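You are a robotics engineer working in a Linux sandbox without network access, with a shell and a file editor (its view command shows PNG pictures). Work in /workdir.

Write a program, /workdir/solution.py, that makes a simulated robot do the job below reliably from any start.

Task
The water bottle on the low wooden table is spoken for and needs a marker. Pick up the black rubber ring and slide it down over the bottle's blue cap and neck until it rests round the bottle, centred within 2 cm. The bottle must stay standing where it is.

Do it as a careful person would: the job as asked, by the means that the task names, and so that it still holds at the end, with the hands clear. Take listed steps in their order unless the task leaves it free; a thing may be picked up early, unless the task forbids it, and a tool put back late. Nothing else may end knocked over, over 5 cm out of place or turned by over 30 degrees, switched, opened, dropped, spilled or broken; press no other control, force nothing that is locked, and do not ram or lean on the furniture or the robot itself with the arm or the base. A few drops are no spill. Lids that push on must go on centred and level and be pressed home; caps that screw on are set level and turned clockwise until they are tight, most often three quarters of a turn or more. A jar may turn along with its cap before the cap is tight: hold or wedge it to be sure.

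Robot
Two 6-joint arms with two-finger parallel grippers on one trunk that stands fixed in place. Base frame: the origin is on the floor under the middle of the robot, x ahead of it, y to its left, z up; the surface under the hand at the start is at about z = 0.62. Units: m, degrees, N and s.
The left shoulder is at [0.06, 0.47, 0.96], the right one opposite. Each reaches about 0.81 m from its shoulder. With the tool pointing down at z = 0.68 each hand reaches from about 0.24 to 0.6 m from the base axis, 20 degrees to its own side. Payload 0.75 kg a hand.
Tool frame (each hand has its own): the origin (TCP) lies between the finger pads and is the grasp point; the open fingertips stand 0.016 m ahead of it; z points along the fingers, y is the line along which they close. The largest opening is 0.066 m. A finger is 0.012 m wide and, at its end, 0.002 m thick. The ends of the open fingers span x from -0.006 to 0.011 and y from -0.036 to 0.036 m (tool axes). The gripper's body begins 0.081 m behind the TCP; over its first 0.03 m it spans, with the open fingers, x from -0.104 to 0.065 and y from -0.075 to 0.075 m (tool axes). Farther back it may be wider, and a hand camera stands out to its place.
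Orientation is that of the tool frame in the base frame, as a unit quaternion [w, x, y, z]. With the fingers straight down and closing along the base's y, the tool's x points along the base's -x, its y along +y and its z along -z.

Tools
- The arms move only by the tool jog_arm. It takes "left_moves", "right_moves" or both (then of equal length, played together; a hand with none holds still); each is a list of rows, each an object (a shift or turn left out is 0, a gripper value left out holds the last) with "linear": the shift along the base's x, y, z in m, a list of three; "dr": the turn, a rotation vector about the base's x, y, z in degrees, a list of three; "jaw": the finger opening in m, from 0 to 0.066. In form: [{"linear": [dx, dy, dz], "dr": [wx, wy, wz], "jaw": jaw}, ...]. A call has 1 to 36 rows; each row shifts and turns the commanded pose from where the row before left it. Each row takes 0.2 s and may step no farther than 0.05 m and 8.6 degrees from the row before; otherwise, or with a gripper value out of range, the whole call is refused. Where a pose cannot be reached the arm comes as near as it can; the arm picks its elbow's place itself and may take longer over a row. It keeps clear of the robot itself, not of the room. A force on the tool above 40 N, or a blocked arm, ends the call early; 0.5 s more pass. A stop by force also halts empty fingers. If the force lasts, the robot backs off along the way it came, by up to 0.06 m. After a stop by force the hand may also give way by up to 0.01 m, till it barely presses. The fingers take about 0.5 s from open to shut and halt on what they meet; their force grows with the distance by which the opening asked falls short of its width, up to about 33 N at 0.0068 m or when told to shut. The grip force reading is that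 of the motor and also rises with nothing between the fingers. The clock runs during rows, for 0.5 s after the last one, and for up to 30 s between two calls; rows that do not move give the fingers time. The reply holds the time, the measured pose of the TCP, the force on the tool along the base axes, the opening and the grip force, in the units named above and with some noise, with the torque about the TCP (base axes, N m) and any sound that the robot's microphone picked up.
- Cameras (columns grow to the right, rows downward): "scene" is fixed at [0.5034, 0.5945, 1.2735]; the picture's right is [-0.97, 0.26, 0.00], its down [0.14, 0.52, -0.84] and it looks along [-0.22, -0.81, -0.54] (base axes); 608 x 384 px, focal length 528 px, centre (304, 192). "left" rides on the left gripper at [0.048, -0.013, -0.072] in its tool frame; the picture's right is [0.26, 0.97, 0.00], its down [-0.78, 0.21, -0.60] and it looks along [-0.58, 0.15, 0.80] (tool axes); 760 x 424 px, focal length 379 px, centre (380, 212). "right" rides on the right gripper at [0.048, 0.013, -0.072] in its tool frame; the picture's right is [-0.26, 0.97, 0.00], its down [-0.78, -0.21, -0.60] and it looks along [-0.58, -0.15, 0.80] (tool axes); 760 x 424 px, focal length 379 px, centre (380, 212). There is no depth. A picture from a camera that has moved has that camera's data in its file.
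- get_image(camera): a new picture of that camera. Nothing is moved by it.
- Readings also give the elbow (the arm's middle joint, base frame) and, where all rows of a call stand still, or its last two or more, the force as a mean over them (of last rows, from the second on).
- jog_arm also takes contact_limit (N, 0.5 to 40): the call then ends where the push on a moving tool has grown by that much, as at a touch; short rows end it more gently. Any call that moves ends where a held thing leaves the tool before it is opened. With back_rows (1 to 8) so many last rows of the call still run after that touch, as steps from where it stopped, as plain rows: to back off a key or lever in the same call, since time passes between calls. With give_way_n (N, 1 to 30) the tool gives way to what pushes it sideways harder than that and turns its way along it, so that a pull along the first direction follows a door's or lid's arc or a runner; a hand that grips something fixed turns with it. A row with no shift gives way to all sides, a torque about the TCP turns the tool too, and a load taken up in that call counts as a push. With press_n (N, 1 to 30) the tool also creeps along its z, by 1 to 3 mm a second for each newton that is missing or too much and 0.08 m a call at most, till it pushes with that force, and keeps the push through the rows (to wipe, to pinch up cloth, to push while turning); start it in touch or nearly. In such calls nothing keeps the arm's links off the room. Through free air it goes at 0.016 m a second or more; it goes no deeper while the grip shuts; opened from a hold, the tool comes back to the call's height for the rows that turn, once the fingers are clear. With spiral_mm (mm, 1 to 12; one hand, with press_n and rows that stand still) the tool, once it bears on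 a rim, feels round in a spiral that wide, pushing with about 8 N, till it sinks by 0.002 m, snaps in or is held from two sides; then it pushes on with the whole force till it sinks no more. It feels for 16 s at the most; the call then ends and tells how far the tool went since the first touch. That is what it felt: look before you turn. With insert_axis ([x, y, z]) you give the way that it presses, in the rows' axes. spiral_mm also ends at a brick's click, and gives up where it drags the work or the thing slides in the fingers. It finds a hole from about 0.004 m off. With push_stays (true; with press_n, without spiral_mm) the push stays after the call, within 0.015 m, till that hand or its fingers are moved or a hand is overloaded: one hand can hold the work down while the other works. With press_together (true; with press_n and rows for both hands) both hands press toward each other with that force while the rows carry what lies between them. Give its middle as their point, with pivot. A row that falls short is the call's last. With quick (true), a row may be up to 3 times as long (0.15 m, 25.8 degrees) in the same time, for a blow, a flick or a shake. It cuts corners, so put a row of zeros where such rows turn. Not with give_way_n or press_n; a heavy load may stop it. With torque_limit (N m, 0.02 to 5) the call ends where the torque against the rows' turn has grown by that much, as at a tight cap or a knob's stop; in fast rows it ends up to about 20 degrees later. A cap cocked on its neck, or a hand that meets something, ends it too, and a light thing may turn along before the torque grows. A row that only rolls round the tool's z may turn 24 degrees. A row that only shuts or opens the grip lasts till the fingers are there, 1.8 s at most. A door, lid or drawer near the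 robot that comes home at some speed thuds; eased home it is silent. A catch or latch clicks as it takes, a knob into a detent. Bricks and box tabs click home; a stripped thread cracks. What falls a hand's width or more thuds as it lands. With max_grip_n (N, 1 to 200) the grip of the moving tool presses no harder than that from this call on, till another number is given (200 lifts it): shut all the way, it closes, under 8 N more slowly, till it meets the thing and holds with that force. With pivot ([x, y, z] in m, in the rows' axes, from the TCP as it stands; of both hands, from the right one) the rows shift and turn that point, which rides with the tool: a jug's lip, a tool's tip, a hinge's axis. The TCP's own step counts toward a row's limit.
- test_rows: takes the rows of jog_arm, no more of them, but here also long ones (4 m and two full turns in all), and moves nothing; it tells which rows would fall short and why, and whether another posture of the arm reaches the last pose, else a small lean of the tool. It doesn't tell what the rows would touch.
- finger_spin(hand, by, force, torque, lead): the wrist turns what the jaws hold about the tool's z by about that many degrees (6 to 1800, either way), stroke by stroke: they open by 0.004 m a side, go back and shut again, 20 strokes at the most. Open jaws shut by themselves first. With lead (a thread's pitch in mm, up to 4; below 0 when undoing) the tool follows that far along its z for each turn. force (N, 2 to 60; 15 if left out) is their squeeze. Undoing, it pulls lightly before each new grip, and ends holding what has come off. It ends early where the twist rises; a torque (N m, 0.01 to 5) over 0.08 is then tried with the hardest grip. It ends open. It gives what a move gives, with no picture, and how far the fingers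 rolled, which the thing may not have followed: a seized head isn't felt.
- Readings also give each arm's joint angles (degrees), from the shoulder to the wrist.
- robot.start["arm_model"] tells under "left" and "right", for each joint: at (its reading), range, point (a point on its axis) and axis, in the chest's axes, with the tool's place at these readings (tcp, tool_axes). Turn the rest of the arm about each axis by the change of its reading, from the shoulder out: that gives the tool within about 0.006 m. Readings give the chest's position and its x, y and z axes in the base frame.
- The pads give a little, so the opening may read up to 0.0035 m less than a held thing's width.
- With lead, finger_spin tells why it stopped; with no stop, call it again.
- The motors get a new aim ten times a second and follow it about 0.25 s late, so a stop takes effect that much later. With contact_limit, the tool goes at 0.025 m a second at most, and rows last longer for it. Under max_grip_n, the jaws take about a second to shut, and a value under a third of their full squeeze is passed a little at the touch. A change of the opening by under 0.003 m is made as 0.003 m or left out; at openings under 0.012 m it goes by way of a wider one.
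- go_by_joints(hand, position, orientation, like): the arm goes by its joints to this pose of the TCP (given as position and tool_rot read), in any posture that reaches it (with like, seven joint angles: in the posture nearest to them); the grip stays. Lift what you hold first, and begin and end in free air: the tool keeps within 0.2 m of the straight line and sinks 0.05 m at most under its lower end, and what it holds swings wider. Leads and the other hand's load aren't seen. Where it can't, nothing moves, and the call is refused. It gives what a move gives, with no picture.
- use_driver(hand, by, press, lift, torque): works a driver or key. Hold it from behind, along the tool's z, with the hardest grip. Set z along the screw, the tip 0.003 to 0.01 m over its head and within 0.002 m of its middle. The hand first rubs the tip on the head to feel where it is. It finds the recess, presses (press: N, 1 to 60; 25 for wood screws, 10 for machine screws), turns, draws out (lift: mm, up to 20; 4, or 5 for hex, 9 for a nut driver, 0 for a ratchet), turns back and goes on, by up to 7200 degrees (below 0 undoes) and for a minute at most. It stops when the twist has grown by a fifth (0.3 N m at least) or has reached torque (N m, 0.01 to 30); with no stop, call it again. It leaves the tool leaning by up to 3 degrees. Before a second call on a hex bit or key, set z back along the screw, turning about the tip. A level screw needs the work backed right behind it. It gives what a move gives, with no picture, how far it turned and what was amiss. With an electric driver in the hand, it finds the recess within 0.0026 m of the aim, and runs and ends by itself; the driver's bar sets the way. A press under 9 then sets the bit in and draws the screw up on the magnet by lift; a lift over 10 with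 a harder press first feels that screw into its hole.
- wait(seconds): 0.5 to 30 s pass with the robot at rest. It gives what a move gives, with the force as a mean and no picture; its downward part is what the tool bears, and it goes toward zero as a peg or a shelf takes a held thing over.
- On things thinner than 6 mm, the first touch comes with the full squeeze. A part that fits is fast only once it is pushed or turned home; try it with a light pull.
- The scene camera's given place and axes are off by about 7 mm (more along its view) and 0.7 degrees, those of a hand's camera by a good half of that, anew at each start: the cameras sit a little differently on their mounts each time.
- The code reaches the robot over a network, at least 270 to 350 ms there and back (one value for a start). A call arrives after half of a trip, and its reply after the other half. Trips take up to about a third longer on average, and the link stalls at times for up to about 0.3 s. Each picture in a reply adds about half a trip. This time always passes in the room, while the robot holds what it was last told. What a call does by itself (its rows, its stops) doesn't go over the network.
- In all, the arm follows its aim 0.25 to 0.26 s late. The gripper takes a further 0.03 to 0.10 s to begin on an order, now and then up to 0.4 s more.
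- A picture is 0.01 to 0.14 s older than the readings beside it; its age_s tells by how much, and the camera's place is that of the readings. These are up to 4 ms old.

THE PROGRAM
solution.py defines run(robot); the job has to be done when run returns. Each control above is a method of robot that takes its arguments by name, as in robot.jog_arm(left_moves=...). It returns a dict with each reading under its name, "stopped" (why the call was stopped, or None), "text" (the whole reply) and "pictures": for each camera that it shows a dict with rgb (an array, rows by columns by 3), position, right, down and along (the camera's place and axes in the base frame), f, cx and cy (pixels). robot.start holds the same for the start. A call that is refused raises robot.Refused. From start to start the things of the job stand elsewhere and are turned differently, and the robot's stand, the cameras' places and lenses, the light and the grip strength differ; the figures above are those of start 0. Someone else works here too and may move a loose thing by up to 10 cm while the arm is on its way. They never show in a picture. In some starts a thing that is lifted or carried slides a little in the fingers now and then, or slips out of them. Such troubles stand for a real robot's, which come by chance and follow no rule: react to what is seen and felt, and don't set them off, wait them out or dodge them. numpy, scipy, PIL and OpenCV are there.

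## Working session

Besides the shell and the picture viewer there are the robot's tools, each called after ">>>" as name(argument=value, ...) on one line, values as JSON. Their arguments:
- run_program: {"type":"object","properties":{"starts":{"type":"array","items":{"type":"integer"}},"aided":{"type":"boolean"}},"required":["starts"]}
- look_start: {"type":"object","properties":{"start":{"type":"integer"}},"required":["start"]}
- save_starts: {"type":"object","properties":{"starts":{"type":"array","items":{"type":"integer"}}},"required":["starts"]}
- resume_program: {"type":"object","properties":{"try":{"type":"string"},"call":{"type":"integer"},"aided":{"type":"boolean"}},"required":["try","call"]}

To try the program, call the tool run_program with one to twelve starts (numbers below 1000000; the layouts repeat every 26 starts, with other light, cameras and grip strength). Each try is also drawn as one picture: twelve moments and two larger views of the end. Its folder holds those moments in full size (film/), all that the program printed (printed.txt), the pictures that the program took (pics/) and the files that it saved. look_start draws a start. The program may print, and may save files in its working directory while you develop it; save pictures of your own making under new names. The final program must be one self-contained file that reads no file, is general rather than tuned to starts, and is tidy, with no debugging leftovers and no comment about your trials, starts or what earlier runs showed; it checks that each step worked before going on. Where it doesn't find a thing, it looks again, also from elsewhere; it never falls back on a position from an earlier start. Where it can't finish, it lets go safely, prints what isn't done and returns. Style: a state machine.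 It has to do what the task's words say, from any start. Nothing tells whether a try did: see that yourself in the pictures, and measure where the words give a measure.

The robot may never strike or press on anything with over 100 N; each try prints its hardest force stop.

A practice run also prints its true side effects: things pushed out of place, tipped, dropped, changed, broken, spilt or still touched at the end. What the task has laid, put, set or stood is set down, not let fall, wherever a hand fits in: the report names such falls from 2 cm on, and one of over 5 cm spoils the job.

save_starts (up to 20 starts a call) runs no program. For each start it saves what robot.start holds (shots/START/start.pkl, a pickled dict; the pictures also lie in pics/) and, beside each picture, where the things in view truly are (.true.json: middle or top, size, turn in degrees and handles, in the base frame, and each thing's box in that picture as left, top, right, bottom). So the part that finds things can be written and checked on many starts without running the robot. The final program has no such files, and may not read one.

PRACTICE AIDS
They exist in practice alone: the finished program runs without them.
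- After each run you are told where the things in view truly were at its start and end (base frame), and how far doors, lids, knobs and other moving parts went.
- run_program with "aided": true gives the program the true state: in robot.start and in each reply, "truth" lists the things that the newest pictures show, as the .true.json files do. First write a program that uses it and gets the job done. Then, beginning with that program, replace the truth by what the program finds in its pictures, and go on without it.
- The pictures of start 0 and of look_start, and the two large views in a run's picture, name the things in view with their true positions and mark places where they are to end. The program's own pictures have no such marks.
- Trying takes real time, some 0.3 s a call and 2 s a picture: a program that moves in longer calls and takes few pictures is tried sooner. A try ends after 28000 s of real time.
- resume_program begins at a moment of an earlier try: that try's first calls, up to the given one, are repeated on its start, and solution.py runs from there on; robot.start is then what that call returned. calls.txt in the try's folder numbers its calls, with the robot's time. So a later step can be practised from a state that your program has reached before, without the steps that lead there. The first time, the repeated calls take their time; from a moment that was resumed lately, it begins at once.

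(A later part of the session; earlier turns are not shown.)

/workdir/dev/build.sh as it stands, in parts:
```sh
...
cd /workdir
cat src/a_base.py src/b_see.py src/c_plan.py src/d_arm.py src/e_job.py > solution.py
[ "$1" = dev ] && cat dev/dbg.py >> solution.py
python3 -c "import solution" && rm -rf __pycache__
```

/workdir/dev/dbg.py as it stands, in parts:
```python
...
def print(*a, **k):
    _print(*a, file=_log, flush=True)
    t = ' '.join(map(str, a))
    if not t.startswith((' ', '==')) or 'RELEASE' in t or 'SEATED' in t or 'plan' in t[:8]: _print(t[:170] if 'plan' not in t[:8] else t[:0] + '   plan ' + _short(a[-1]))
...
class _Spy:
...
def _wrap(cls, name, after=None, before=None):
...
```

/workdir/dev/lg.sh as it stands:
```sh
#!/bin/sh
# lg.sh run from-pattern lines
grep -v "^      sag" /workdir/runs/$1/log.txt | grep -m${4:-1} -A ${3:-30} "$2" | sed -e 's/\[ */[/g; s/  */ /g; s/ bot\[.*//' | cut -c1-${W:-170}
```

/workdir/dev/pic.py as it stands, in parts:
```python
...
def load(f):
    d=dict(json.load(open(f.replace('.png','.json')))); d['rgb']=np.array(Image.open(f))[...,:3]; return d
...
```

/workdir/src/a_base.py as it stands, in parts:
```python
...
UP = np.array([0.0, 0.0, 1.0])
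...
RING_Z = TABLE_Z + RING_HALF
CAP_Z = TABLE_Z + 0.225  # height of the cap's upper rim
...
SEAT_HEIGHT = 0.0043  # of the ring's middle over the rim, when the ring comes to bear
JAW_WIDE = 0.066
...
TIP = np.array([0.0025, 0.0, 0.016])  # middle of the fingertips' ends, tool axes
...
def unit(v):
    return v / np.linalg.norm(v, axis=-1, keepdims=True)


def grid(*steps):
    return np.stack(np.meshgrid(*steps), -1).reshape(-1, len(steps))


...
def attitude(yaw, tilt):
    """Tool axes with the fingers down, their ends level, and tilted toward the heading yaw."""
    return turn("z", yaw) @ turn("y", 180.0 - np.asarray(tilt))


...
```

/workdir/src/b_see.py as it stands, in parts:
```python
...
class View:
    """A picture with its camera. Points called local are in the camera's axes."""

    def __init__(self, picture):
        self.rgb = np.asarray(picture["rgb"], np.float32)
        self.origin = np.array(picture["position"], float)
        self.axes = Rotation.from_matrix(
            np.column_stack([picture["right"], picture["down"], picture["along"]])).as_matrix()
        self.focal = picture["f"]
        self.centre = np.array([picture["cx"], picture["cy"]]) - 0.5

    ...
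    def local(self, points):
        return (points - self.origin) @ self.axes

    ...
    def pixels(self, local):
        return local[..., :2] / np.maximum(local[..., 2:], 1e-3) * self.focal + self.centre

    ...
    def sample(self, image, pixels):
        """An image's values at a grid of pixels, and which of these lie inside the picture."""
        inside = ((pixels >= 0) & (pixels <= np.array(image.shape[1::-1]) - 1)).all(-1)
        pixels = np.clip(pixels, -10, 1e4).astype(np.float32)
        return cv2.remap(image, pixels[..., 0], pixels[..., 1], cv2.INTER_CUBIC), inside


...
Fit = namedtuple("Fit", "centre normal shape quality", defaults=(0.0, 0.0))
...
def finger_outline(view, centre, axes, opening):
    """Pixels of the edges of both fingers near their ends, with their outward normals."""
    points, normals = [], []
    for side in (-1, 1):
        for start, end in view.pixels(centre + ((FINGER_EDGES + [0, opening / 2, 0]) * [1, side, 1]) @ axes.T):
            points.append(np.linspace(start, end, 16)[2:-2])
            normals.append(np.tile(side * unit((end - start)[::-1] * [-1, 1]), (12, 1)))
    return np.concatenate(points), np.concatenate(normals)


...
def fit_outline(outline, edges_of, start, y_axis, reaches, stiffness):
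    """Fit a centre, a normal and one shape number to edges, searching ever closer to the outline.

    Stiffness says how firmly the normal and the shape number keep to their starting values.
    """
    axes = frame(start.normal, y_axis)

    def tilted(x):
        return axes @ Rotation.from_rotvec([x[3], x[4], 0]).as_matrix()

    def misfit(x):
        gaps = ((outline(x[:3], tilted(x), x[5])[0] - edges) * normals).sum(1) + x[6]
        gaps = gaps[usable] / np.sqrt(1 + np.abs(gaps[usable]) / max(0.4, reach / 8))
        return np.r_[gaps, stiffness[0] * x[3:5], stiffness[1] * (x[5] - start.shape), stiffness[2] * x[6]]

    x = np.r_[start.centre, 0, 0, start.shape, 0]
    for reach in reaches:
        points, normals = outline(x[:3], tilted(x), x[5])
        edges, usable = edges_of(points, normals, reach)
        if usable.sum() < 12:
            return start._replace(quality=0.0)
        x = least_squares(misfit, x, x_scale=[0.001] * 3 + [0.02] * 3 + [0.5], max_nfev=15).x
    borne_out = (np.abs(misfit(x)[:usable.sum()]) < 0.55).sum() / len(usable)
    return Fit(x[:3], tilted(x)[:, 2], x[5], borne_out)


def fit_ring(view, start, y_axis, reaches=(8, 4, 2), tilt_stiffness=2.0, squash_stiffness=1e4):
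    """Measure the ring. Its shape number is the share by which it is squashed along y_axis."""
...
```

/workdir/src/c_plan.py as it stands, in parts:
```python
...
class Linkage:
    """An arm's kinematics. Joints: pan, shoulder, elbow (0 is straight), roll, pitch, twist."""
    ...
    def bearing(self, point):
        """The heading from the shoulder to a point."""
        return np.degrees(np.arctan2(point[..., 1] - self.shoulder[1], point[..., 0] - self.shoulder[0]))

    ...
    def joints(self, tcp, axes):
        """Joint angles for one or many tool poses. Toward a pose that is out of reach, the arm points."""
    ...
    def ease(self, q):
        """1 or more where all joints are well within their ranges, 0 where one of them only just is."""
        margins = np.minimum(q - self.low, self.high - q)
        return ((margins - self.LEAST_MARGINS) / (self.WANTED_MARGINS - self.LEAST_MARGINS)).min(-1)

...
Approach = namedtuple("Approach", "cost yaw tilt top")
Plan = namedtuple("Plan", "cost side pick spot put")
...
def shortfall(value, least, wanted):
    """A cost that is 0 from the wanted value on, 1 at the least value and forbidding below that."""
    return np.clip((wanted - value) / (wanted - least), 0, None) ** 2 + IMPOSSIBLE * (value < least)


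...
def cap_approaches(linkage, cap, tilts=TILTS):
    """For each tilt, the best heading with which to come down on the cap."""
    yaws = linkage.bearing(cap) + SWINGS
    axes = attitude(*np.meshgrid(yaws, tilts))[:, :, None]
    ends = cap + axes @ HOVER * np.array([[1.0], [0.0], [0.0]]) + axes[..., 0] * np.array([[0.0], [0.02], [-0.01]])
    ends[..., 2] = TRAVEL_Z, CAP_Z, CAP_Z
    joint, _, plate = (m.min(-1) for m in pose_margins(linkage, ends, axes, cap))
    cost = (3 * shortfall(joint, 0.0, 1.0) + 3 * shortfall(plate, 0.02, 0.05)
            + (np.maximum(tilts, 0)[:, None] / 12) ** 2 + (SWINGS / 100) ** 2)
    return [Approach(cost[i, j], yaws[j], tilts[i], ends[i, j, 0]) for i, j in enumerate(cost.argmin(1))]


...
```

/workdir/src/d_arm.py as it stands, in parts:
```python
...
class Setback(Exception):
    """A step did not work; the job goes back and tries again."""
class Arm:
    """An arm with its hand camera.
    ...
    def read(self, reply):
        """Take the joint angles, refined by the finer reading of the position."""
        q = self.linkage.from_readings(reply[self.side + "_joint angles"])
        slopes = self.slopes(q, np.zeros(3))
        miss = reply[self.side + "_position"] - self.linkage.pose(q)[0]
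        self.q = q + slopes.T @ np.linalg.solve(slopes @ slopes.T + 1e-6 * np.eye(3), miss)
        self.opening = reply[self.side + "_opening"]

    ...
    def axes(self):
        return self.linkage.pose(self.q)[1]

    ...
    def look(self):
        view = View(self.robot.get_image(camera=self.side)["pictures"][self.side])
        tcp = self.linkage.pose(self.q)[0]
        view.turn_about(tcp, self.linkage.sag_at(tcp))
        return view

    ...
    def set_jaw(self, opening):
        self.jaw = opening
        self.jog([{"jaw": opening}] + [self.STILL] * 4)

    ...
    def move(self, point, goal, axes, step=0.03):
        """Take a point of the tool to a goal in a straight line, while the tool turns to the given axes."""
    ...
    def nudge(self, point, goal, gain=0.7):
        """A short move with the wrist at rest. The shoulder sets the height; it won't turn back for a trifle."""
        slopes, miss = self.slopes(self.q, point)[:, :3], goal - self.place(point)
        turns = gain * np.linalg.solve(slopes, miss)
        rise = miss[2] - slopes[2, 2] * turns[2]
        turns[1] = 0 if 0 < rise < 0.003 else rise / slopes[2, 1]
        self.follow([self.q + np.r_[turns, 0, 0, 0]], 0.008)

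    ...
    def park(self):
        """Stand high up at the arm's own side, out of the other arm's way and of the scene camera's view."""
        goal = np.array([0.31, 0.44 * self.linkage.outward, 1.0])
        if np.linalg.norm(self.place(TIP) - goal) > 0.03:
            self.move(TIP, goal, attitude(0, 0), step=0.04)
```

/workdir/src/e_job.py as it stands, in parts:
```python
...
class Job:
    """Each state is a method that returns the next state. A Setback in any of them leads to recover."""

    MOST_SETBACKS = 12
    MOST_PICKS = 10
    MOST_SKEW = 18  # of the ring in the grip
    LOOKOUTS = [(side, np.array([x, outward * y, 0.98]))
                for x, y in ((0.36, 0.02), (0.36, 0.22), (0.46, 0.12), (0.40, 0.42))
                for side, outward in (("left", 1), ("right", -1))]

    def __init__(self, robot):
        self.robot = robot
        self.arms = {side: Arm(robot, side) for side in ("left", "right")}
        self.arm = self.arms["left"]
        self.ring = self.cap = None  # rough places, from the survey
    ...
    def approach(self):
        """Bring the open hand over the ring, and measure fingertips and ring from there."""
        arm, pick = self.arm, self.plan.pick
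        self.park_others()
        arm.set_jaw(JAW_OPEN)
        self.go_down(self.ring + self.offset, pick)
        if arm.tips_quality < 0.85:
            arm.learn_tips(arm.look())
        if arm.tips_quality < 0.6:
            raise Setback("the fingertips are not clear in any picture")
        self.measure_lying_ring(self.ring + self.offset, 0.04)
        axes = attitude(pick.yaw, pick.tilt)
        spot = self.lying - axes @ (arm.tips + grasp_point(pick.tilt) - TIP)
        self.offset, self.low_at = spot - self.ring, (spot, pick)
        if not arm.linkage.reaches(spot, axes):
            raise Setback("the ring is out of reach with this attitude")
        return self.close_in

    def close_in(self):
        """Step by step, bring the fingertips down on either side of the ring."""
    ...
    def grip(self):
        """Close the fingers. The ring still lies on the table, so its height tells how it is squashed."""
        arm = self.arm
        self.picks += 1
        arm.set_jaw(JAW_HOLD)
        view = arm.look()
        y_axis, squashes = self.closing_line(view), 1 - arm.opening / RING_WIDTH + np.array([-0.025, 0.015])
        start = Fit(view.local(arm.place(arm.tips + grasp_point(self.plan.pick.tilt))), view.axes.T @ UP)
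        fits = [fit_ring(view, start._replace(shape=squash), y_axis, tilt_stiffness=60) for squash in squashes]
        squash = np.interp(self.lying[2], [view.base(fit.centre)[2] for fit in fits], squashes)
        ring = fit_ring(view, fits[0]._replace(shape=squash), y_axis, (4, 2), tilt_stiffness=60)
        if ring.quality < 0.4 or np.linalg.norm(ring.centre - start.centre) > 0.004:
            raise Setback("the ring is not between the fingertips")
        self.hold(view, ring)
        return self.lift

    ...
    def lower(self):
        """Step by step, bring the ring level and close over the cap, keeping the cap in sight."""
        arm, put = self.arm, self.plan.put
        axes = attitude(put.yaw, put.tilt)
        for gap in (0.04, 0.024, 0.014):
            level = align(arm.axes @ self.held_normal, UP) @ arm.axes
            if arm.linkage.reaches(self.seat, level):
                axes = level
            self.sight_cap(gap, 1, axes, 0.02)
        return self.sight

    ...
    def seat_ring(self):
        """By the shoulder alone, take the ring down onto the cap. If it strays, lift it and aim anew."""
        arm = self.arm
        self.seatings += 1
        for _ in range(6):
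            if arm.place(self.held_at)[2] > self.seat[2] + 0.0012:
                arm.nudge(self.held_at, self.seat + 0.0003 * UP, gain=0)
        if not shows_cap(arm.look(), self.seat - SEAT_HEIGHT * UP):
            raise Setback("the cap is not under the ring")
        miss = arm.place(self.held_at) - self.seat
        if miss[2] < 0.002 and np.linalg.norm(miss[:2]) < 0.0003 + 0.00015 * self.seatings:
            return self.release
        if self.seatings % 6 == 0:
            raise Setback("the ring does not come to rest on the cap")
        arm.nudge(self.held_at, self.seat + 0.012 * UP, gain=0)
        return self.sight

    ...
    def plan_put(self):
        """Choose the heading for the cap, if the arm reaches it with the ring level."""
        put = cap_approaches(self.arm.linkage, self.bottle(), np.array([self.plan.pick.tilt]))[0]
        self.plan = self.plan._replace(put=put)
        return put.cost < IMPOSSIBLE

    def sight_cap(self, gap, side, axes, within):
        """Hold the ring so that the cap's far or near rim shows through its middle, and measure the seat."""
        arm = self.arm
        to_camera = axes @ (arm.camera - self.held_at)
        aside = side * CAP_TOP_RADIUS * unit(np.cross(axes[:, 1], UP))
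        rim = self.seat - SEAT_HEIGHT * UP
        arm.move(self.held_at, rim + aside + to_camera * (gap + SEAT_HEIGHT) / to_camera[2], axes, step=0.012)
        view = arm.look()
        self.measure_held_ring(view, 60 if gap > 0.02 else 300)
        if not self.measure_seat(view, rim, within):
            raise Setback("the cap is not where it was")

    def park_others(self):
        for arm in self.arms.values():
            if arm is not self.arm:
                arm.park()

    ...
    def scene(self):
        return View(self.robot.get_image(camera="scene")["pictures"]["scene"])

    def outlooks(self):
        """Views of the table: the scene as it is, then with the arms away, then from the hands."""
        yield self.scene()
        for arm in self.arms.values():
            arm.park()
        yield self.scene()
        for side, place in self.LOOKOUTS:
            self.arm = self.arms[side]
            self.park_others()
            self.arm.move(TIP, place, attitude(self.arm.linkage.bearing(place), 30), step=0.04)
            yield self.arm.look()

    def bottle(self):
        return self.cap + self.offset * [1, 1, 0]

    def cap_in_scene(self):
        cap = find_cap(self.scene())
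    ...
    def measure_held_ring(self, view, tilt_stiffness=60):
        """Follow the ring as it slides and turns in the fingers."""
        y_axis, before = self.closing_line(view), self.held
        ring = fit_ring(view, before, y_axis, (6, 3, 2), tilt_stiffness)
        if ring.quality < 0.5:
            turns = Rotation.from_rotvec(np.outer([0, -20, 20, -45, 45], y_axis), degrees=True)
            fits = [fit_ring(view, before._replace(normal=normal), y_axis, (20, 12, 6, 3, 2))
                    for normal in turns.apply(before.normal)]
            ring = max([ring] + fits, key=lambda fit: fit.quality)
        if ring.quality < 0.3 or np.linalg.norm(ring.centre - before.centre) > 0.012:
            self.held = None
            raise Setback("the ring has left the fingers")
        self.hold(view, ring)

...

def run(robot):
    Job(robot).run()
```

```bash
cd /workdir; cat > dev/tlook.py <<'E'
import pickle,json,time,itertools
for f in 'a_base b_see c_plan'.split(): exec(open(f'src/{f}.py').read())
np.set_printoptions(precision=2,suppress=True,linewidth=220)
pts=np.r_[grid(np.arange(.24,.66,.02),np.arange(-.52,.53,.02),[RING_Z]),grid(np.arange(.24,.66,.02),np.arange(-.52,.53,.02),[CAP_Z])]
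st=pickle.load(open('shots/4/start.pkl','rb'))
from PIL import Image
info={}
for side in ('left','right'):
    v=View(st['pictures'][side]); q=st[side+'_tool_rot']; R=Rotation.from_quat([*q[1:],q[0]]).as_matrix(); p=np.array(st[side+'_position'])
    m=np.zeros((424,760),np.uint8)
    P=[np.array([(0,115),(235,85),(240,135),(45,424),(0,424)]),np.array([(480,195),(495,150),(760,310),(760,424),(530,424)])]
    for a in P: cv2.fillPoly(m,[a if side=='left' else a*[-1,1]+[760,0]],1)
    m[0]=m[-1]=m[:,0]=m[:,-1]=1
    info[side]=(v,R.T@(v.origin-p),R.T@v.axes,ndimage.distance_transform_edt(m==0).astype(np.float32),Linkage(st,side))
def cover(side,tips,swing,tilt):
    v,o,A,free,l=info[side]; tips=np.array(tips)*[1,l.outward,1]; ax=attitude(l.bearing(tips)+swing*l.outward,tilt); tcp=tips-ax@TIP
    if l.ease(l.joints(tcp,ax))<.5: return np.zeros(len(pts),bool)
    v.origin=tcp+ax@o; v.axes=ax@A; loc=v.local(pts); d,ins=v.sample(free,v.pixels(loc)[None])
    return ins[0]&(d[0]>12+.022*379/np.maximum(loc[:,2],.01))&(loc[:,2]>.05)&(np.linalg.norm(loc,axis=1)<.8)
C={}
for x,y,z,sw,t in itertools.product((.25,.31,.37,.43),(-.05,.03,.11,.19,.27,.35,.43,.51),(1.05,),(0,),(-20,-10,0,10)):
    C[x,y,z,sw,t]=cover('left',(x,y,z),sw,t)|cover('right',(x,y,z),sw,t)
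done=np.zeros(len(pts),bool); n=len(pts)//2
for i in range(8):
    k=max(C,key=lambda k:(C[k]&~done).sum()); done|=C[k]; print(k,done[:n].mean(),done[n:].mean())
mid=np.abs(pts[:,1])<.3
print(done[:n][mid[:n]].mean(),done[n:][mid[n:]].mean())
E
python3 dev/tlook.py; sed -i 's/^cands=.*/cands=[((.29,.62,.97),33),((.27,.62,.96),35)]/' dev/tpark.py; python3 dev/tpark.py | grep -v "0.00 0.00  | 0.00 0.00"
```

```text
(0.25, 0.03, 1.05, 0, 10) 0.7628032345013477 0.8607367475292004
(0.31, 0.27, 1.05, 0, 0) 0.9056603773584906 0.954177897574124
(0.25, 0.43, 1.05, 0, -10) 0.9784366576819407 0.9739442946990117
(0.25, 0.19, 1.05, 0, -20) 1.0 0.9919137466307277
(0.25, 0.03, 1.05, 0, 0) 1.0 0.9982030548068284
(0.25, 0.27, 1.05, 0, -10) 1.0 1.0
(0.25, -0.05, 1.05, 0, -20) 1.0 1.0
(0.25, -0.05, 1.05, 0, -20) 1.0 1.0
1.0 1.0
left (0.29, 0.62, 0.97) 1.557264390840834 [ 33.12  -2.29 107.74  -0.    74.55   0.12]
left (0.27, 0.62, 0.96) 1.3565646410748917 [ 35.55  -4.89 112.16  -0.    72.73   0.55]
right (0.29, 0.62, 0.97) 1.5573108784172534 [-33.12  -2.26 107.74   0.    74.52  -0.12]
right (0.27, 0.62, 0.96) 1.3566032768635063 [-35.55  -4.86 112.15   0.    72.71  -0.55]
 9 [-0.11 -0.58  1.6 ] seen 0.93  | 0.00 0.00  | 0.27 0.29 
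```

```bash
cd /workdir; grep "==\|plan\|jaw\|Setb" runs/029_start0/log.txt | cut -c1-150; W=200 sh dev/lg.sh 029_start0 "== carry" 8 2;  W=200 sh dev/lg.sh 029_start3 "== grip" 9 2
```

```text
== survey #0 t=0.0  ring[0.362, 0.0, 0.623] t0 bot[0.513, 0.015] t0
== choose #1 t=0.0  ring[0.362, 0.0, 0.623] t0 bot[0.513, 0.015] t0
   plan [355.5  -3.  622.5] [506.93  13.53 845.  ] Plan(cost=np.float64(5.26935956855441), side='left', pick=Approach(cost=np.float64(0.75328306436538
== approach #1 t=0.0  ring[0.362, 0.0, 0.623] t0 bot[0.513, 0.015] t0
   jaw (0.05,) 0.05 0.1  ring[0.362, 0.0, 0.623] t0 bot[0.513, 0.015] t0
== close_in #10 t=15.7  ring[0.362, 0.0, 0.623] t0 bot[0.513, 0.015] t0
== grip #22 t=27.8  ring[0.362, 0.0, 0.623] t0 bot[0.513, 0.015] t0
   jaw (0.0265,) 0.0248 2.5  ring[0.362, 0.0, 0.623] t0 bot[0.513, 0.015] t0
== lift #24 t=30.5  ring[0.362, 0.0, 0.623] t0 bot[0.513, 0.015] t0
== carry #28 t=37.6  ring[0.328, 0.012, 0.903] t1 bot[0.513, 0.015] t0
== choose_spot #29 t=37.6  ring[0.328, 0.012, 0.903] t1 bot[0.513, 0.015] t0
== set_down #30 t=37.6  ring[0.328, 0.012, 0.903] t1 bot[0.513, 0.015] t0
   jaw (0.05,) 0.0499 0.1  ring[0.36, -0.002, 0.623] t0 bot[0.513, 0.015] t0
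== survey #44 t=62.4  ring[0.36, -0.002, 0.623] t0 bot[0.513, 0.015] t0
== choose #45 t=62.4  ring[0.36, -0.002, 0.623] t0 bot[0.513, 0.015] t0
   plan [359.64  -7.74 621.67] [514.11  11.82 845.  ] Plan(cost=np.float64(6.131707719437295), side='left', pick=Approach(cost=np.float64(1.1470924545
== approach #45 t=62.4  ring[0.36, -0.002, 0.623] t0 bot[0.513, 0.015] t0
   jaw (0.05,) 0.0499 0.1  ring[0.36, -0.002, 0.623] t0 bot[0.513, 0.015] t0
== close_in #53 t=73.2  ring[0.36, -0.002, 0.623] t0 bot[0.513, 0.015] t0
== grip #61 t=81.9  ring[0.36, -0.002, 0.623] t0 bot[0.513, 0.015] t0
   jaw (0.0265,) 0.025 2.9  ring[0.361, -0.002, 0.623] t0 bot[0.513, 0.015] t0
== lift #63 t=84.6  ring[0.361, -0.002, 0.623] t0 bot[0.513, 0.015] t0
== carry #67 t=91.9  ring[0.325, 0.013, 0.901] t1 bot[0.513, 0.015] t0
== lower #70 t=95.8  ring[0.484, 0.05, 0.9] t2 bot[0.513, 0.015] t0
== sight #76 t=103.1  ring[0.502, 0.018, 0.863] t0 bot[0.513, 0.015] t0
== centre #80 t=108.5  ring[0.503, 0.015, 0.865] t0 bot[0.513, 0.015] t0
== seat_ring #93 t=120.4  ring[0.512, 0.014, 0.851] t0 bot[0.513, 0.015] t0
== release #94 t=120.4  ring[0.512, 0.014, 0.851] t0 bot[0.513, 0.015] t0
   jaw (0.029599999999999998,) 0.0297 0.5  ring[0.513, 0.014, 0.85] t1 bot[0.513, 0.015] t0
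   jaw (0.0328,) 0.0328 0.3  ring[0.513, 0.014, 0.849] t1 bot[0.513, 0.015] t0
   jaw (0.0359,) 0.0358 0.0  ring[0.511, 0.014, 0.848] t7 bot[0.513, 0.015] t0
   jaw (0.039,) 0.0389 0.0  ring[0.511, 0.014, 0.848] t7 bot[0.513, 0.015] t0
   jaw (0.066,) 0.0659 0.0  ring[0.511, 0.014, 0.848] t7 bot[0.513, 0.015] t0
== verify #99 t=130.6  ring[0.511, 0.014, 0.848] t7 bot[0.513, 0.015] t0
== withdraw #102 t=134.6  ring[0.511, 0.014, 0.848] t7 bot[0.513, 0.015] t0
== carry #28 t=37.6 ring[0.328, 0.012, 0.903] t1
== choose_spot #29 t=37.6 ring[0.328, 0.012, 0.903] t1
== set_down #30 t=37.6 ring[0.328, 0.012, 0.903] t1
 mv #31 l n5 to [338.19 16.43 901.92] err [1.19 -2.05 1.91] dq [0.26 0.11 -0.55 -0.86 0.01 0.57] load [-0.21 -0.78 -0.32 0.74 0.29 -0.62] F [9.5, -20.6, -2.0] e2.15 op 24.8
 mv #33 l n7 to [336.4 19.55 801.35] err [-0.82 1.06 3.5 ] dq [-0.02 -0.85 0.97 0.25 -0.78 0.19] load [-0.17 0.08 -1.29 0.49 1.07 -0.81] F [2.2, -2.8, 6.4] e2.46 op 24.8
 mv #35 l n8 to [336.67 21.89 671.01] err [-0.41 3.15 -1.9 ] dq [0.09 0.01 0.44 0.29 -0.07 -0.41] load [-0.29 0.07 -1.73 0.2 1.14 -0.4 ] F [-6.0, 15.1, 7.9] e1.01 op 24.8
 step [25.97 -26.63 -24.34]
 mv #37 l n6 to [360.4 -3.32 645.11] err [-2.23 1.34 -1.55] dq [-0.21 -0. 0.38 0.54 -0.03 -0.72] load [-0.08 0.07 -2.11 -0.33 1.17 0.32] F [-9.3, 15.6, 8.8] e1.39 op 24.8
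 step [2.23 -1.42 -14.44]
--
== carry #67 t=91.9 ring[0.325, 0.013, 0.901] t1
 mv #69 l n10 to [486.46 46.29 900.86] err [-0.54 0.34 0.09] dq [0.21 -0.13 0.18 -0.82 -0.04 0.71] load [-0.28 -0.39 -1.13 0.91 0.28 -0.85] F [-17.3, 16.0, -2.5] e1.24 op 25.0
 ring #70 [-3.29 -13.37 105.13] base [487.21 41.21 899.5 ] n [0.82 0.54] sh 0.284 q 0.93 ring[0.484, 0.05, 0.9] t2
 CAP #70 [-16.52 -37.62 168.67] base [512.53 3.45 847.21] n [-0.57 0.35] sh 0.044 q 0.47 ring[0.484, 0.05, 0.9] t2
== lower #70 t=95.8 ring[0.484, 0.05, 0.9] t2
 mv #71 l n4 to [478.16 32.26 895.5 ] err [1.43 -1.12 3.12] dq [0.05 -0.04 -0.44 -0.07 0.05 0.21] load [-0.32 -0.36 -0.7 0.98 0.23 -1.06] F [3.5, -2.5, 5.6] e1.28 op 25.0
 ring #72 [-3.29 -13.36 105.19] base [479.31 27.04 894.71] n [-0.15 0.35] sh 0.284 q 0.87 ring[0.477, 0.036, 0.895] t0
 CAP #72 [-1.3 -33.29 165.36] base [513.22 3.1 846.76] n [-0.6 0.82] sh 0.033 q 0.36 ring[0.477, 0.036, 0.895] t0
 mv #73 l n5 to [491.34 23.01 872.76] err [-1.09 1.41 -2.26] dq [0.04 -0.05 0.44 -0.09 -0.03 -0.06] load [-0.36 -0.31 -1.13 1.19 0.33 -1.03] F [-15.6, 16.8, 0.1] e1.09 op 25.0
== grip #20 t=34.1 ring[0.256, -0.238, 0.623] t0
 jaw (0.0265,) 0.0256 2.5 ring[0.256, -0.238, 0.623] t0
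 ring #22 [0.02 -18.26 92.53] base [254.39 -247.7 621.8 ] n [0.29 -0.42] sh 0.260 q 0.86 ring[0.256, -0.238, 0.623] t0
 ring #22 [0.09 -17.4 88.64] base [255.5 -250.07 624.8 ] n [-1.46 1.25] sh 0.300 q 0.88 ring[0.256, -0.238, 0.623] t0
 ring #22 [0.04 -18.08 91.71] base [254.63 -248.21 622.43] n [-0.01 -0.08] sh 0.269 q 0.86 ring[0.256, -0.238, 0.623] t0
== lift #22 t=36.9 ring[0.256, -0.238, 0.623] t0
 mv #24 r n10 to [272.93 -259.38 676.55] err [1.13 4.52 2.28] dq [-0.02 -0.2 -0.25 1.97 0.6 -2.38] load [0.51 0.5 -0.05 2.94 -2.18 -2.59] F [3.4, 2.4, -11.6] e1.05 op 25.4
 mv #25 r n17 to [271.29 -251.47 903.04] err [-0.17 12.03 2.9 ] dq [0.16 0.96 -1.11 3.17 0.33 -2.6 ] load [0.33 -0.46 1.06 -0.15 -2.51 -0.14] F [0.8, 0.1, -9.8] e1.34 op 25.4
 ring #26 [0. -18.1 91.84] base [273.21 -259.45 902.72] n [0.74 -3.17] sh 0.269 q 0.56 ring[0.273, -0.251, 0.907] t4
== set_down #26 t=45.6 ring[0.273, -0.251, 0.907] t4
--
== grip #64 t=106.9 ring[0.306, 0.009, 0.623] t0
 jaw (0.0265,) 0.0256 2.6 ring[0.308, 0.008, 0.623] t1
 ring #66 [-4.7 -17.98 99.35] base [306.74 18.15 619.17] n [-0.72 1.02] sh 0.260 q 0.68 ring[0.308, 0.008, 0.623] t1
 ring #66 [-4.58 -17.34 96.07] base [306.94 19.68 622.13] n [-1.42 -0.81] sh 0.300 q 0.68 ring[0.308, 0.008, 0.623] t1
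 ring #66 [-4.66 -17.74 97.98] base [306.81 18.81 620.39] n [-1.57 0.75] sh 0.278 q 0.69 ring[0.308, 0.008, 0.623] t1
== lift #66 t=109.5 ring[0.308, 0.008, 0.623] t1
 mv #68 l n8 to [313.4 28.16 675. ] err [-1.03 -2.48 -3.07] dq [-0.17 0.58 -0.52 -0.24 -0.23 -0.2 ] load [-0.51 -0.59 -0.25 1.83 -1.3 -1.7 ] F [7.9, -16.0, -11.2] e1.67 op 25.4
 mv #69 l n13 to [316.82 29.86 898.62] err [2.27 -0.98 -1.39] dq [-0.06 0.66 -0.88 0.6 0.42 -0.69] load [-0.47 -1.25 0.63 1.11 -1.73 -0.93] F [-0.9, 2.3, -9.2] e1.33 op 25.4
 ring #70 [-4.72 -17.67 97.75] base [311.72 35.02 899.11] n [-2.93 0.75] sh 0.278 q 0.89 ring[0.312, 0.025, 0.901] t0
== carry #70 t=117.0 ring[0.312, 0.025, 0.901] t0
```

```bash
cd /workdir; python3 - <<'E'
def sub(f,a,b,n=1):
    s=open(f).read(); assert s.count(a)>=1,(f,a); open(f,'w').write(s.replace(a,b) if n==0 else s.replace(a,b,n))
def between(f,a,b,new):
    s=open(f).read(); i=s.index(a); j=s.index(b,i); open(f,'w').write(s[:i]+new+s[j:])
f='src/d_arm.py'
sub(f,'''        goal = np.array([0.31, 0.44 * self.linkage.outward, 1.0])
        if np.linalg.norm(self.place(TIP) - goal) > 0.03:
            self.move(TIP, goal, attitude(0, 0), step=0.04)''','''        goal = np.array([0.29, 0.62 * self.linkage.outward, 0.97])
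        if np.linalg.norm(self.place(TIP) - goal) > 0.03:
            self.move(TIP, goal, attitude(self.linkage.bearing(goal), 0), step=0.04)''')
f='src/c_plan.py'
sub(f,'cost = (3 * shortfall(joint, 0.0, 1.0) + 3 * shortfall(plate, 0.02, 0.05)\n            + (np.max','cost = (5 * shortfall(joint, 0.0, 1.0) + 3 * shortfall(plate, 0.02, 0.05)\n            + (np.max')
f='src/b_see.py'
sub(f,'''    Stiffness says how firmly the normal and the shape number keep to their starting values.
''','''    Stiffness says how firmly the normal (about x, about y), the shape number and the edges' common
    bias keep to their starting values.
''')
sub(f,'stiffness[0] * x[3:5]','np.multiply(stiffness[0], x[3:5])')
f='src/e_job.py'
between(f,'    LOOKOUTS =','\n    def __init__','''    LOOKOUTS = [(0.27, 0.03, 10), (0.27, 0.19, -20), (0.31, 0.27, 0), (0.27, 0.43, -10)]  # x, outward y, tilt
''')
between(f,'    def outlooks(','    def bottle(','''    def outlooks(self):
        """Views of the table: the scene as it is, then with the arms away, then from each hand's lookouts."""
        yield self.scene()
        for arm in self.arms.values():
            arm.park()
        yield self.scene()
        for arm in self.arms.values():
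            self.arm = arm
            self.park_others()
            arm.set_jaw(JAW_WIDE)
            for x, y, tilt in self.LOOKOUTS:
                place = np.array([x, y * arm.linkage.outward, 1.05])
                arm.move(TIP, place, attitude(arm.linkage.bearing(place), tilt), step=0.04)
                yield arm.look()

''')
sub(f,'''            raise Setback("the ring is out of reach with this attitude")
''','''            raise Setback("the ring is out of reach with this attitude")
        if self.plan.spot is None and not self.plan_put():
            raise Setback("the cap is out of reach with this attitude")
''')
sub(f,'tilt_stiffness=60) for squash','tilt_stiffness=300) for squash')
sub(f,'(4, 2), tilt_stiffness=60)','(4, 2), tilt_stiffness=300)')
sub(f,'''        ring = fit_ring(view, before, y_axis, (6, 3, 2), tilt_stiffness)
''','''        ring = fit_ring(view, before, y_axis, (6, 3, 2), (2000, tilt_stiffness))
''')
sub(f,'y_axis, (20, 12, 6, 3, 2))','y_axis, (20, 12, 6, 3, 2), (2000, 2))')
sub(f,'''        for gap in (0.04, 0.024, 0.014):''','''        for gap, aside in ((0.04, 0.042), (0.022, 0.036)):''')
sub(f,'self.sight_cap(gap, 1, axes, 0.02)','self.sight_cap(gap, aside, axes, 0.02)')
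sub(f,'''        for side in (-1, 1):
            self.sight_cap(0.010, side, axes, 0.006)''','''        for aside in (-0.018, 0.018):
            self.sight_cap(0.011, aside, axes, 0.006)''')
between(f,'    def sight_cap(','        view = arm.look()\n        self.measure_held_ring(view, 60 if','''    def sight_cap(self, gap, aside, axes, within):
        """Hold the ring over the cap, but aside from the camera's line of sight to it, and measure the seat."""
        arm, rim = self.arm, self.seat - SEAT_HEIGHT * UP
        to_camera = axes @ (arm.camera - self.held_at)
        place = rim + aside * unit(np.cross(axes[:, 1], UP)) + to_camera * (gap + SEAT_HEIGHT) / to_camera[2]
        for _ in range(3):
            if np.linalg.norm(arm.place(self.held_at) - place) > 0.003:
                arm.move(self.held_at, place, axes, step=0.012)
''')
sub(f,'''            if arm.place(self.held_at)[2] > self.seat[2] + 0.0012:
                arm.nudge(self.held_at, self.seat + 0.0003 * UP, gain=0)''','''            if arm.place(self.held_at)[2] > self.seat[2] + 0.0017:
                arm.nudge(self.held_at, self.seat + 0.001 * UP, gain=0)''')
sub(f,'if miss[2] < 0.002 and','if miss[2] < 0.0025 and')
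f='dev/dbg.py'
sub(f,"def run(robot):","""import pickle
def _save(s):
    d = {k: v for k, v in vars(s).items() if k not in ('robot', 'arms', 'arm')}
    d['plan'] = [tuple(x) if isinstance(x, tuple) else x for x in s.plan]; d['held'] = tuple(s.held)
    d['_arm'] = {k: v for k, v in vars(s.arm).items() if k not in ('robot', 'linkage')}; d['_link'] = vars(s.arm.linkage)
    pickle.dump(d, open(f'state_{SPY.n}.pkl', 'wb'))
_wrap(Job, 'release', before=lambda s: s.held is not None and _save(s))
def restore(robot, blob):
    global SPY, JOB
    SPY = _Spy(robot); d = pickle.loads(blob); JOB = j = Job.__new__(Job)
    j.arm = a = Arm.__new__(Arm); vars(a).update(d.pop('_arm')); a.linkage = Linkage.__new__(Linkage); vars(a.linkage).update(d.pop('_link'))
    vars(j).update(d); j.robot = a.robot = SPY; j.arms = {a.side: a}; j.held = Fit(*j.held)
    j.plan = Plan(*[Approach(*x) if isinstance(x, tuple) else x for x in j.plan]); SPY.last.setdefault('clock', 0)
    return j
def run(robot):""")
E
sh dev/build.sh dev; rm -f log.txt
```

```text
(no output)
```

>>> run_program(starts=[3,4,7,10,12,14,15,16], aided=true)

```text
start 3: the program ran to its end; ended at 178 s after 107 calls; force stops 0; side effects: none; picture: runs/030_start3/film.png
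truly, at the start (base frame, m): rubber sealing ring middle [0.256, -0.238, 0.623], turned -103.0 degrees; water bottle middle [0.446, 0.127, 0.733], turned 46.0 degrees; copper washer middle [0.349, -0.3, 0.622], turned 90.0 degrees
truly, at the end (base frame, m): rubber sealing ring middle [0.446, 0.126, 0.849], turned -127.0 degrees; water bottle middle [0.446, 0.127, 0.733], turned 46.0 degrees
   plan right c9.9 yaw 124 tilt 17.5 spot [0.31 0.01 0.62]
Setback in lift: the right arm was stopped: stopped in row 4 (right hand): the held thing left the tool; the commanded pose is now the measured one
   plan left c0.2 yaw -47 tilt 0.0 spot None
   RELEASE miss [ 0.17 -0.17  1.58] seatings 1 q [-41.65  52.58  53.35   1.72  77.22  -1.4 ]
   SEATED [-0.23 -0.86 -0.6 ] in tool [-0.41 -0.8   0.58] normal [-3.72 -3.11] q 0.89  ring[0.446, 0.126, 0.849] t6 bot[0.446, 0.127] t0
The ring rests on the cap, 1 mm off the bottle's axis and 5 degrees off level. Its hole is narrower than the cap, so it has not gone down the neck.
end 107 177.7  ring[0.446, 0.126, 0.849] t6 bot[0.446, 0.127] t0

start 4: the program ran to its end; ended at 116 s after 81 calls; force stops 0; side effects: none; picture: runs/030_start4/film.png
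truly, at the start (base frame, m): rubber sealing ring middle [0.312, 0.096, 0.623], turned -128.0 degrees; water bottle middle [0.281, 0.175, 0.733], turned 70.0 degrees; copper washer middle [0.41, -0.077, 0.622], turned 90.0 degrees
truly, at the end (base frame, m): rubber sealing ring middle [0.28, 0.175, 0.849], turned -138.0 degrees; water bottle middle [0.281, 0.175, 0.733], turned 70.0 degrees; napkin middle [0.349, 0.85, 0.622], its own corners [[0.479, 0.789, 0.621], [0.477, 0.795, 0.622], [0.471, 0.791, 0.623], [0.469, 0.787, 0.624]], 26% lying open
   plan left c2.8 yaw -43 tilt -17.5 spot None
   RELEASE miss [-0.09 -0.31  1.14] seatings 2 q [-53.68  39.35  80.56   2.21  82.94  -3.5 ]
   SEATED [-0.8  -0.38 -0.45] in tool [ 0.01 -0.87  0.48] normal [-1.47 -3.32] q 0.65  ring[0.28, 0.175, 0.849] t4 bot[0.281, 0.175] t0
The ring rests on the cap, 1 mm off the bottle's axis and 4 degrees off level. Its hole is narrower than the cap, so it has not gone down the neck.
end 81 115.8  ring[0.28, 0.175, 0.849] t4 bot[0.281, 0.175] t0

start 7: the program ran to its end; ended at 106 s after 71 calls; force stops 0; side effects: none; picture: runs/030_start7/film.png
truly, at the start (base frame, m): rubber sealing ring middle [0.418, 0.02, 0.623], turned -10.0 degrees; water bottle middle [0.319, 0.191, 0.733], turned -60.0 degrees
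truly, at the end (base frame, m): rubber sealing ring middle [0.318, 0.192, 0.848], turned -20.0 degrees; water bottle middle [0.319, 0.191, 0.733], turned -60.0 degrees
   plan left c2.6 yaw -35 tilt 15.0 spot None
   RELEASE miss [-0.01  0.37  1.42] seatings 1 q [-47.24  19.06 109.79  -1.01  36.58   1.1 ]
   SEATED [-1.24  1.15 -1.88] in tool [ 2.08 -0.15  1.43] normal [11.21 -2.19] q 0.86  ring[0.318, 0.192, 0.848] t11 bot[0.319, 0.191] t0
The ring rests on the cap, 2 mm off the bottle's axis and 12 degrees off level. Its hole is narrower than the cap, so it has not gone down the neck.
end 71 105.7  ring[0.318, 0.192, 0.848] t11 bot[0.319, 0.191] t0

start 10: the program ran to its end; ended at 228 s after 151 calls; force stops 0; side effects: none; picture: runs/030_start10/film.png
truly, at the start (base frame, m): rubber sealing ring middle [0.446, -0.115, 0.623], turned 89.0 degrees; water bottle middle [0.498, 0.064, 0.733], turned 103.0 degrees
truly, at the end (base frame, m): rubber sealing ring middle [0.497, 0.063, 0.848], turned 128.0 degrees; water bottle middle [0.498, 0.064, 0.733], turned 103.0 degrees
   plan right c8.5 yaw 43 tilt 12.5 spot [ 0.37 -0.01  0.62]
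   plan left c3.1 yaw -42 tilt 17.5 spot None
   RELEASE miss [-0.02  0.12 -0.43] seatings 4 q [-44.62  57.11  46.19   4.79  61.69  -4.  ]
   SEATED [-0.25 -1.07 -2.05] in tool [ 0.02 -0.98  2.11] normal [ 0.12 -6.57] q 0.89  ring[0.497, 0.063, 0.848] t7 bot[0.498, 0.064] t0
The ring rests on the cap, 1 mm off the bottle's axis and 7 degrees off level. Its hole is narrower than the cap, so it has not gone down the neck.
end 151 227.2  ring[0.497, 0.063, 0.848] t7 bot[0.498, 0.064] t0

start 12: the program ran to its end; ended at 90 s after 57 calls; force stops 0; side effects: none; picture: runs/030_start12/film.png
truly, at the start (base frame, m): rubber sealing ring middle [0.4, 0.089, 0.623], turned 18.0 degrees; water bottle middle [0.324, 0.18, 0.733], turned 28.0 degrees; copper washer middle [0.462, -0.2, 0.622], turned 90.0 degrees
truly, at the end (base frame, m): rubber sealing ring middle [0.326, 0.178, 0.848], turned -6.0 degrees; water bottle middle [0.324, 0.18, 0.733], turned 28.0 degrees
   plan left c3.6 yaw -19 tilt 2.5 spot None
   RELEASE miss [-0.06 -0.31  1.17] seatings 1 q [-50.09  26.49  98.39   5.6   50.49  -7.  ]
   SEATED [ 1.78 -2.33 -2.18] in tool [-2.76 -0.34  2.38] normal [-19.34  -1.15] q 0.78  ring[0.326, 0.178, 0.848] t21 bot[0.324, 0.18] t0
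The ring rests on the cap, 3 mm off the bottle's axis and 20 degrees off level. Its hole is narrower than the cap, so it has not gone down the neck.
end 57 89.4  ring[0.326, 0.178, 0.848] t21 bot[0.324, 0.18] t0

start 14: the program ran to its end; ended at 114 s after 75 calls; force stops 0; side effects: none; picture: runs/030_start14/film.png
truly, at the start (base frame, m): rubber sealing ring middle [0.307, -0.035, 0.623], turned -121.0 degrees; water bottle middle [0.496, 0.101, 0.733], turned 123.0 degrees
truly, at the end (base frame, m): rubber sealing ring middle [0.492, 0.1, 0.846], turned -80.0 degrees; water bottle middle [0.496, 0.101, 0.733], turned 124.0 degrees; napkin middle [0.399, 0.85, 0.622], its own corners [[0.529, 0.789, 0.621], [0.527, 0.795, 0.622], [0.521, 0.791, 0.623], [0.519, 0.787, 0.624]], 26% lying open
   plan left c1.9 yaw -110 tilt 12.5 spot None
Setback in approach: the ring is out of reach with this attitude
   plan left c2.7 yaw -78 tilt 15.0 spot None
   RELEASE miss [ 0.08 -0.14  0.54] seatings 1 q [-39.45  52.57  54.02  -0.71  62.38  -0.4 ]
   SEATED [-3.9  -1.18 -3.71] in tool [ 3.08 -3.37  3.08] normal [ 16.95 -20.45] q 0.78  ring[0.492, 0.1, 0.846] t28 bot[0.496, 0.101] t0
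The ring rests on the cap, 4 mm off the bottle's axis and 28 degrees off level. Its hole is narrower than the cap, so it has not gone down the neck.
end 75 113.7  ring[0.492, 0.1, 0.846] t28 bot[0.496, 0.101] t0

start 15: the program ran to its end; ended at 180 s after 106 calls; force stops 0; side effects: none; picture: runs/030_start15/film.png
truly, at the start (base frame, m): rubber sealing ring middle [0.495, -0.051, 0.623], turned 39.0 degrees; water bottle middle [0.393, 0.293, 0.733], turned -33.0 degrees; copper washer middle [0.41, -0.134, 0.622], turned 90.0 degrees
truly, at the end (base frame, m): rubber sealing ring middle [0.393, 0.295, 0.849], turned 137.0 degrees; water bottle middle [0.393, 0.293, 0.733], turned -33.0 degrees; napkin middle [0.349, 0.85, 0.622], its own corners [[0.479, 0.79, 0.621], [0.477, 0.796, 0.622], [0.471, 0.791, 0.623], [0.468, 0.787, 0.624]], 26% lying open
   plan right c10.7 yaw 29 tilt 30.0 spot [0.33 0.03 0.62]
   plan left c0.0 yaw -58 tilt 0.0 spot None
   RELEASE miss [-0.22  0.13  1.  ] seatings 1 q [-27.98  27.07  97.13   0.21  57.79  -0.1 ]
   SEATED [ 0.11  1.88 -2.39] in tool [0.68 1.72 2.42] normal [5.48 5.33] q 0.78  ring[0.393, 0.295, 0.849] t10 bot[0.393, 0.293] t0
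The ring rests on the cap, 2 mm off the bottle's axis and 8 degrees off level. Its hole is narrower than the cap, so it has not gone down the neck.
end 106 179.4  ring[0.393, 0.295, 0.849] t10 bot[0.393, 0.293] t0

start 16: the program ran to its end; ended at 231 s after 160 calls; force stops 0; side effects: none; picture: runs/030_start16/film.png
truly, at the start (base frame, m): rubber sealing ring middle [0.408, -0.172, 0.623], turned 77.0 degrees; water bottle middle [0.457, 0.088, 0.733], turned -121.0 degrees
truly, at the end (base frame, m): rubber sealing ring middle [0.457, 0.088, 0.849], turned 140.0 degrees; water bottle middle [0.457, 0.088, 0.733], turned -121.0 degrees
   plan right c7.3 yaw 42 tilt 0.0 spot [ 0.33 -0.03  0.62]
   plan left c2.3 yaw -62 tilt 15.0 spot None
   RELEASE miss [ 0.04  0.1  -0.12] seatings 4 q [-43.08  50.84  56.74  -0.09  64.29  -1.8 ]
   SEATED [ 0.47 -0.   -0.97] in tool [-0.18  0.31  1.01] normal [1.48 0.75] q 0.78  ring[0.457, 0.088, 0.849] t1 bot[0.457, 0.088] t0
The ring rests on the cap, 0 mm off the bottle's axis and 2 degrees off level. Its hole is narrower than the cap, so it has not gone down the neck.
end 160 230.1  ring[0.457, 0.088, 0.849] t1 bot[0.457, 0.088] t0
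```

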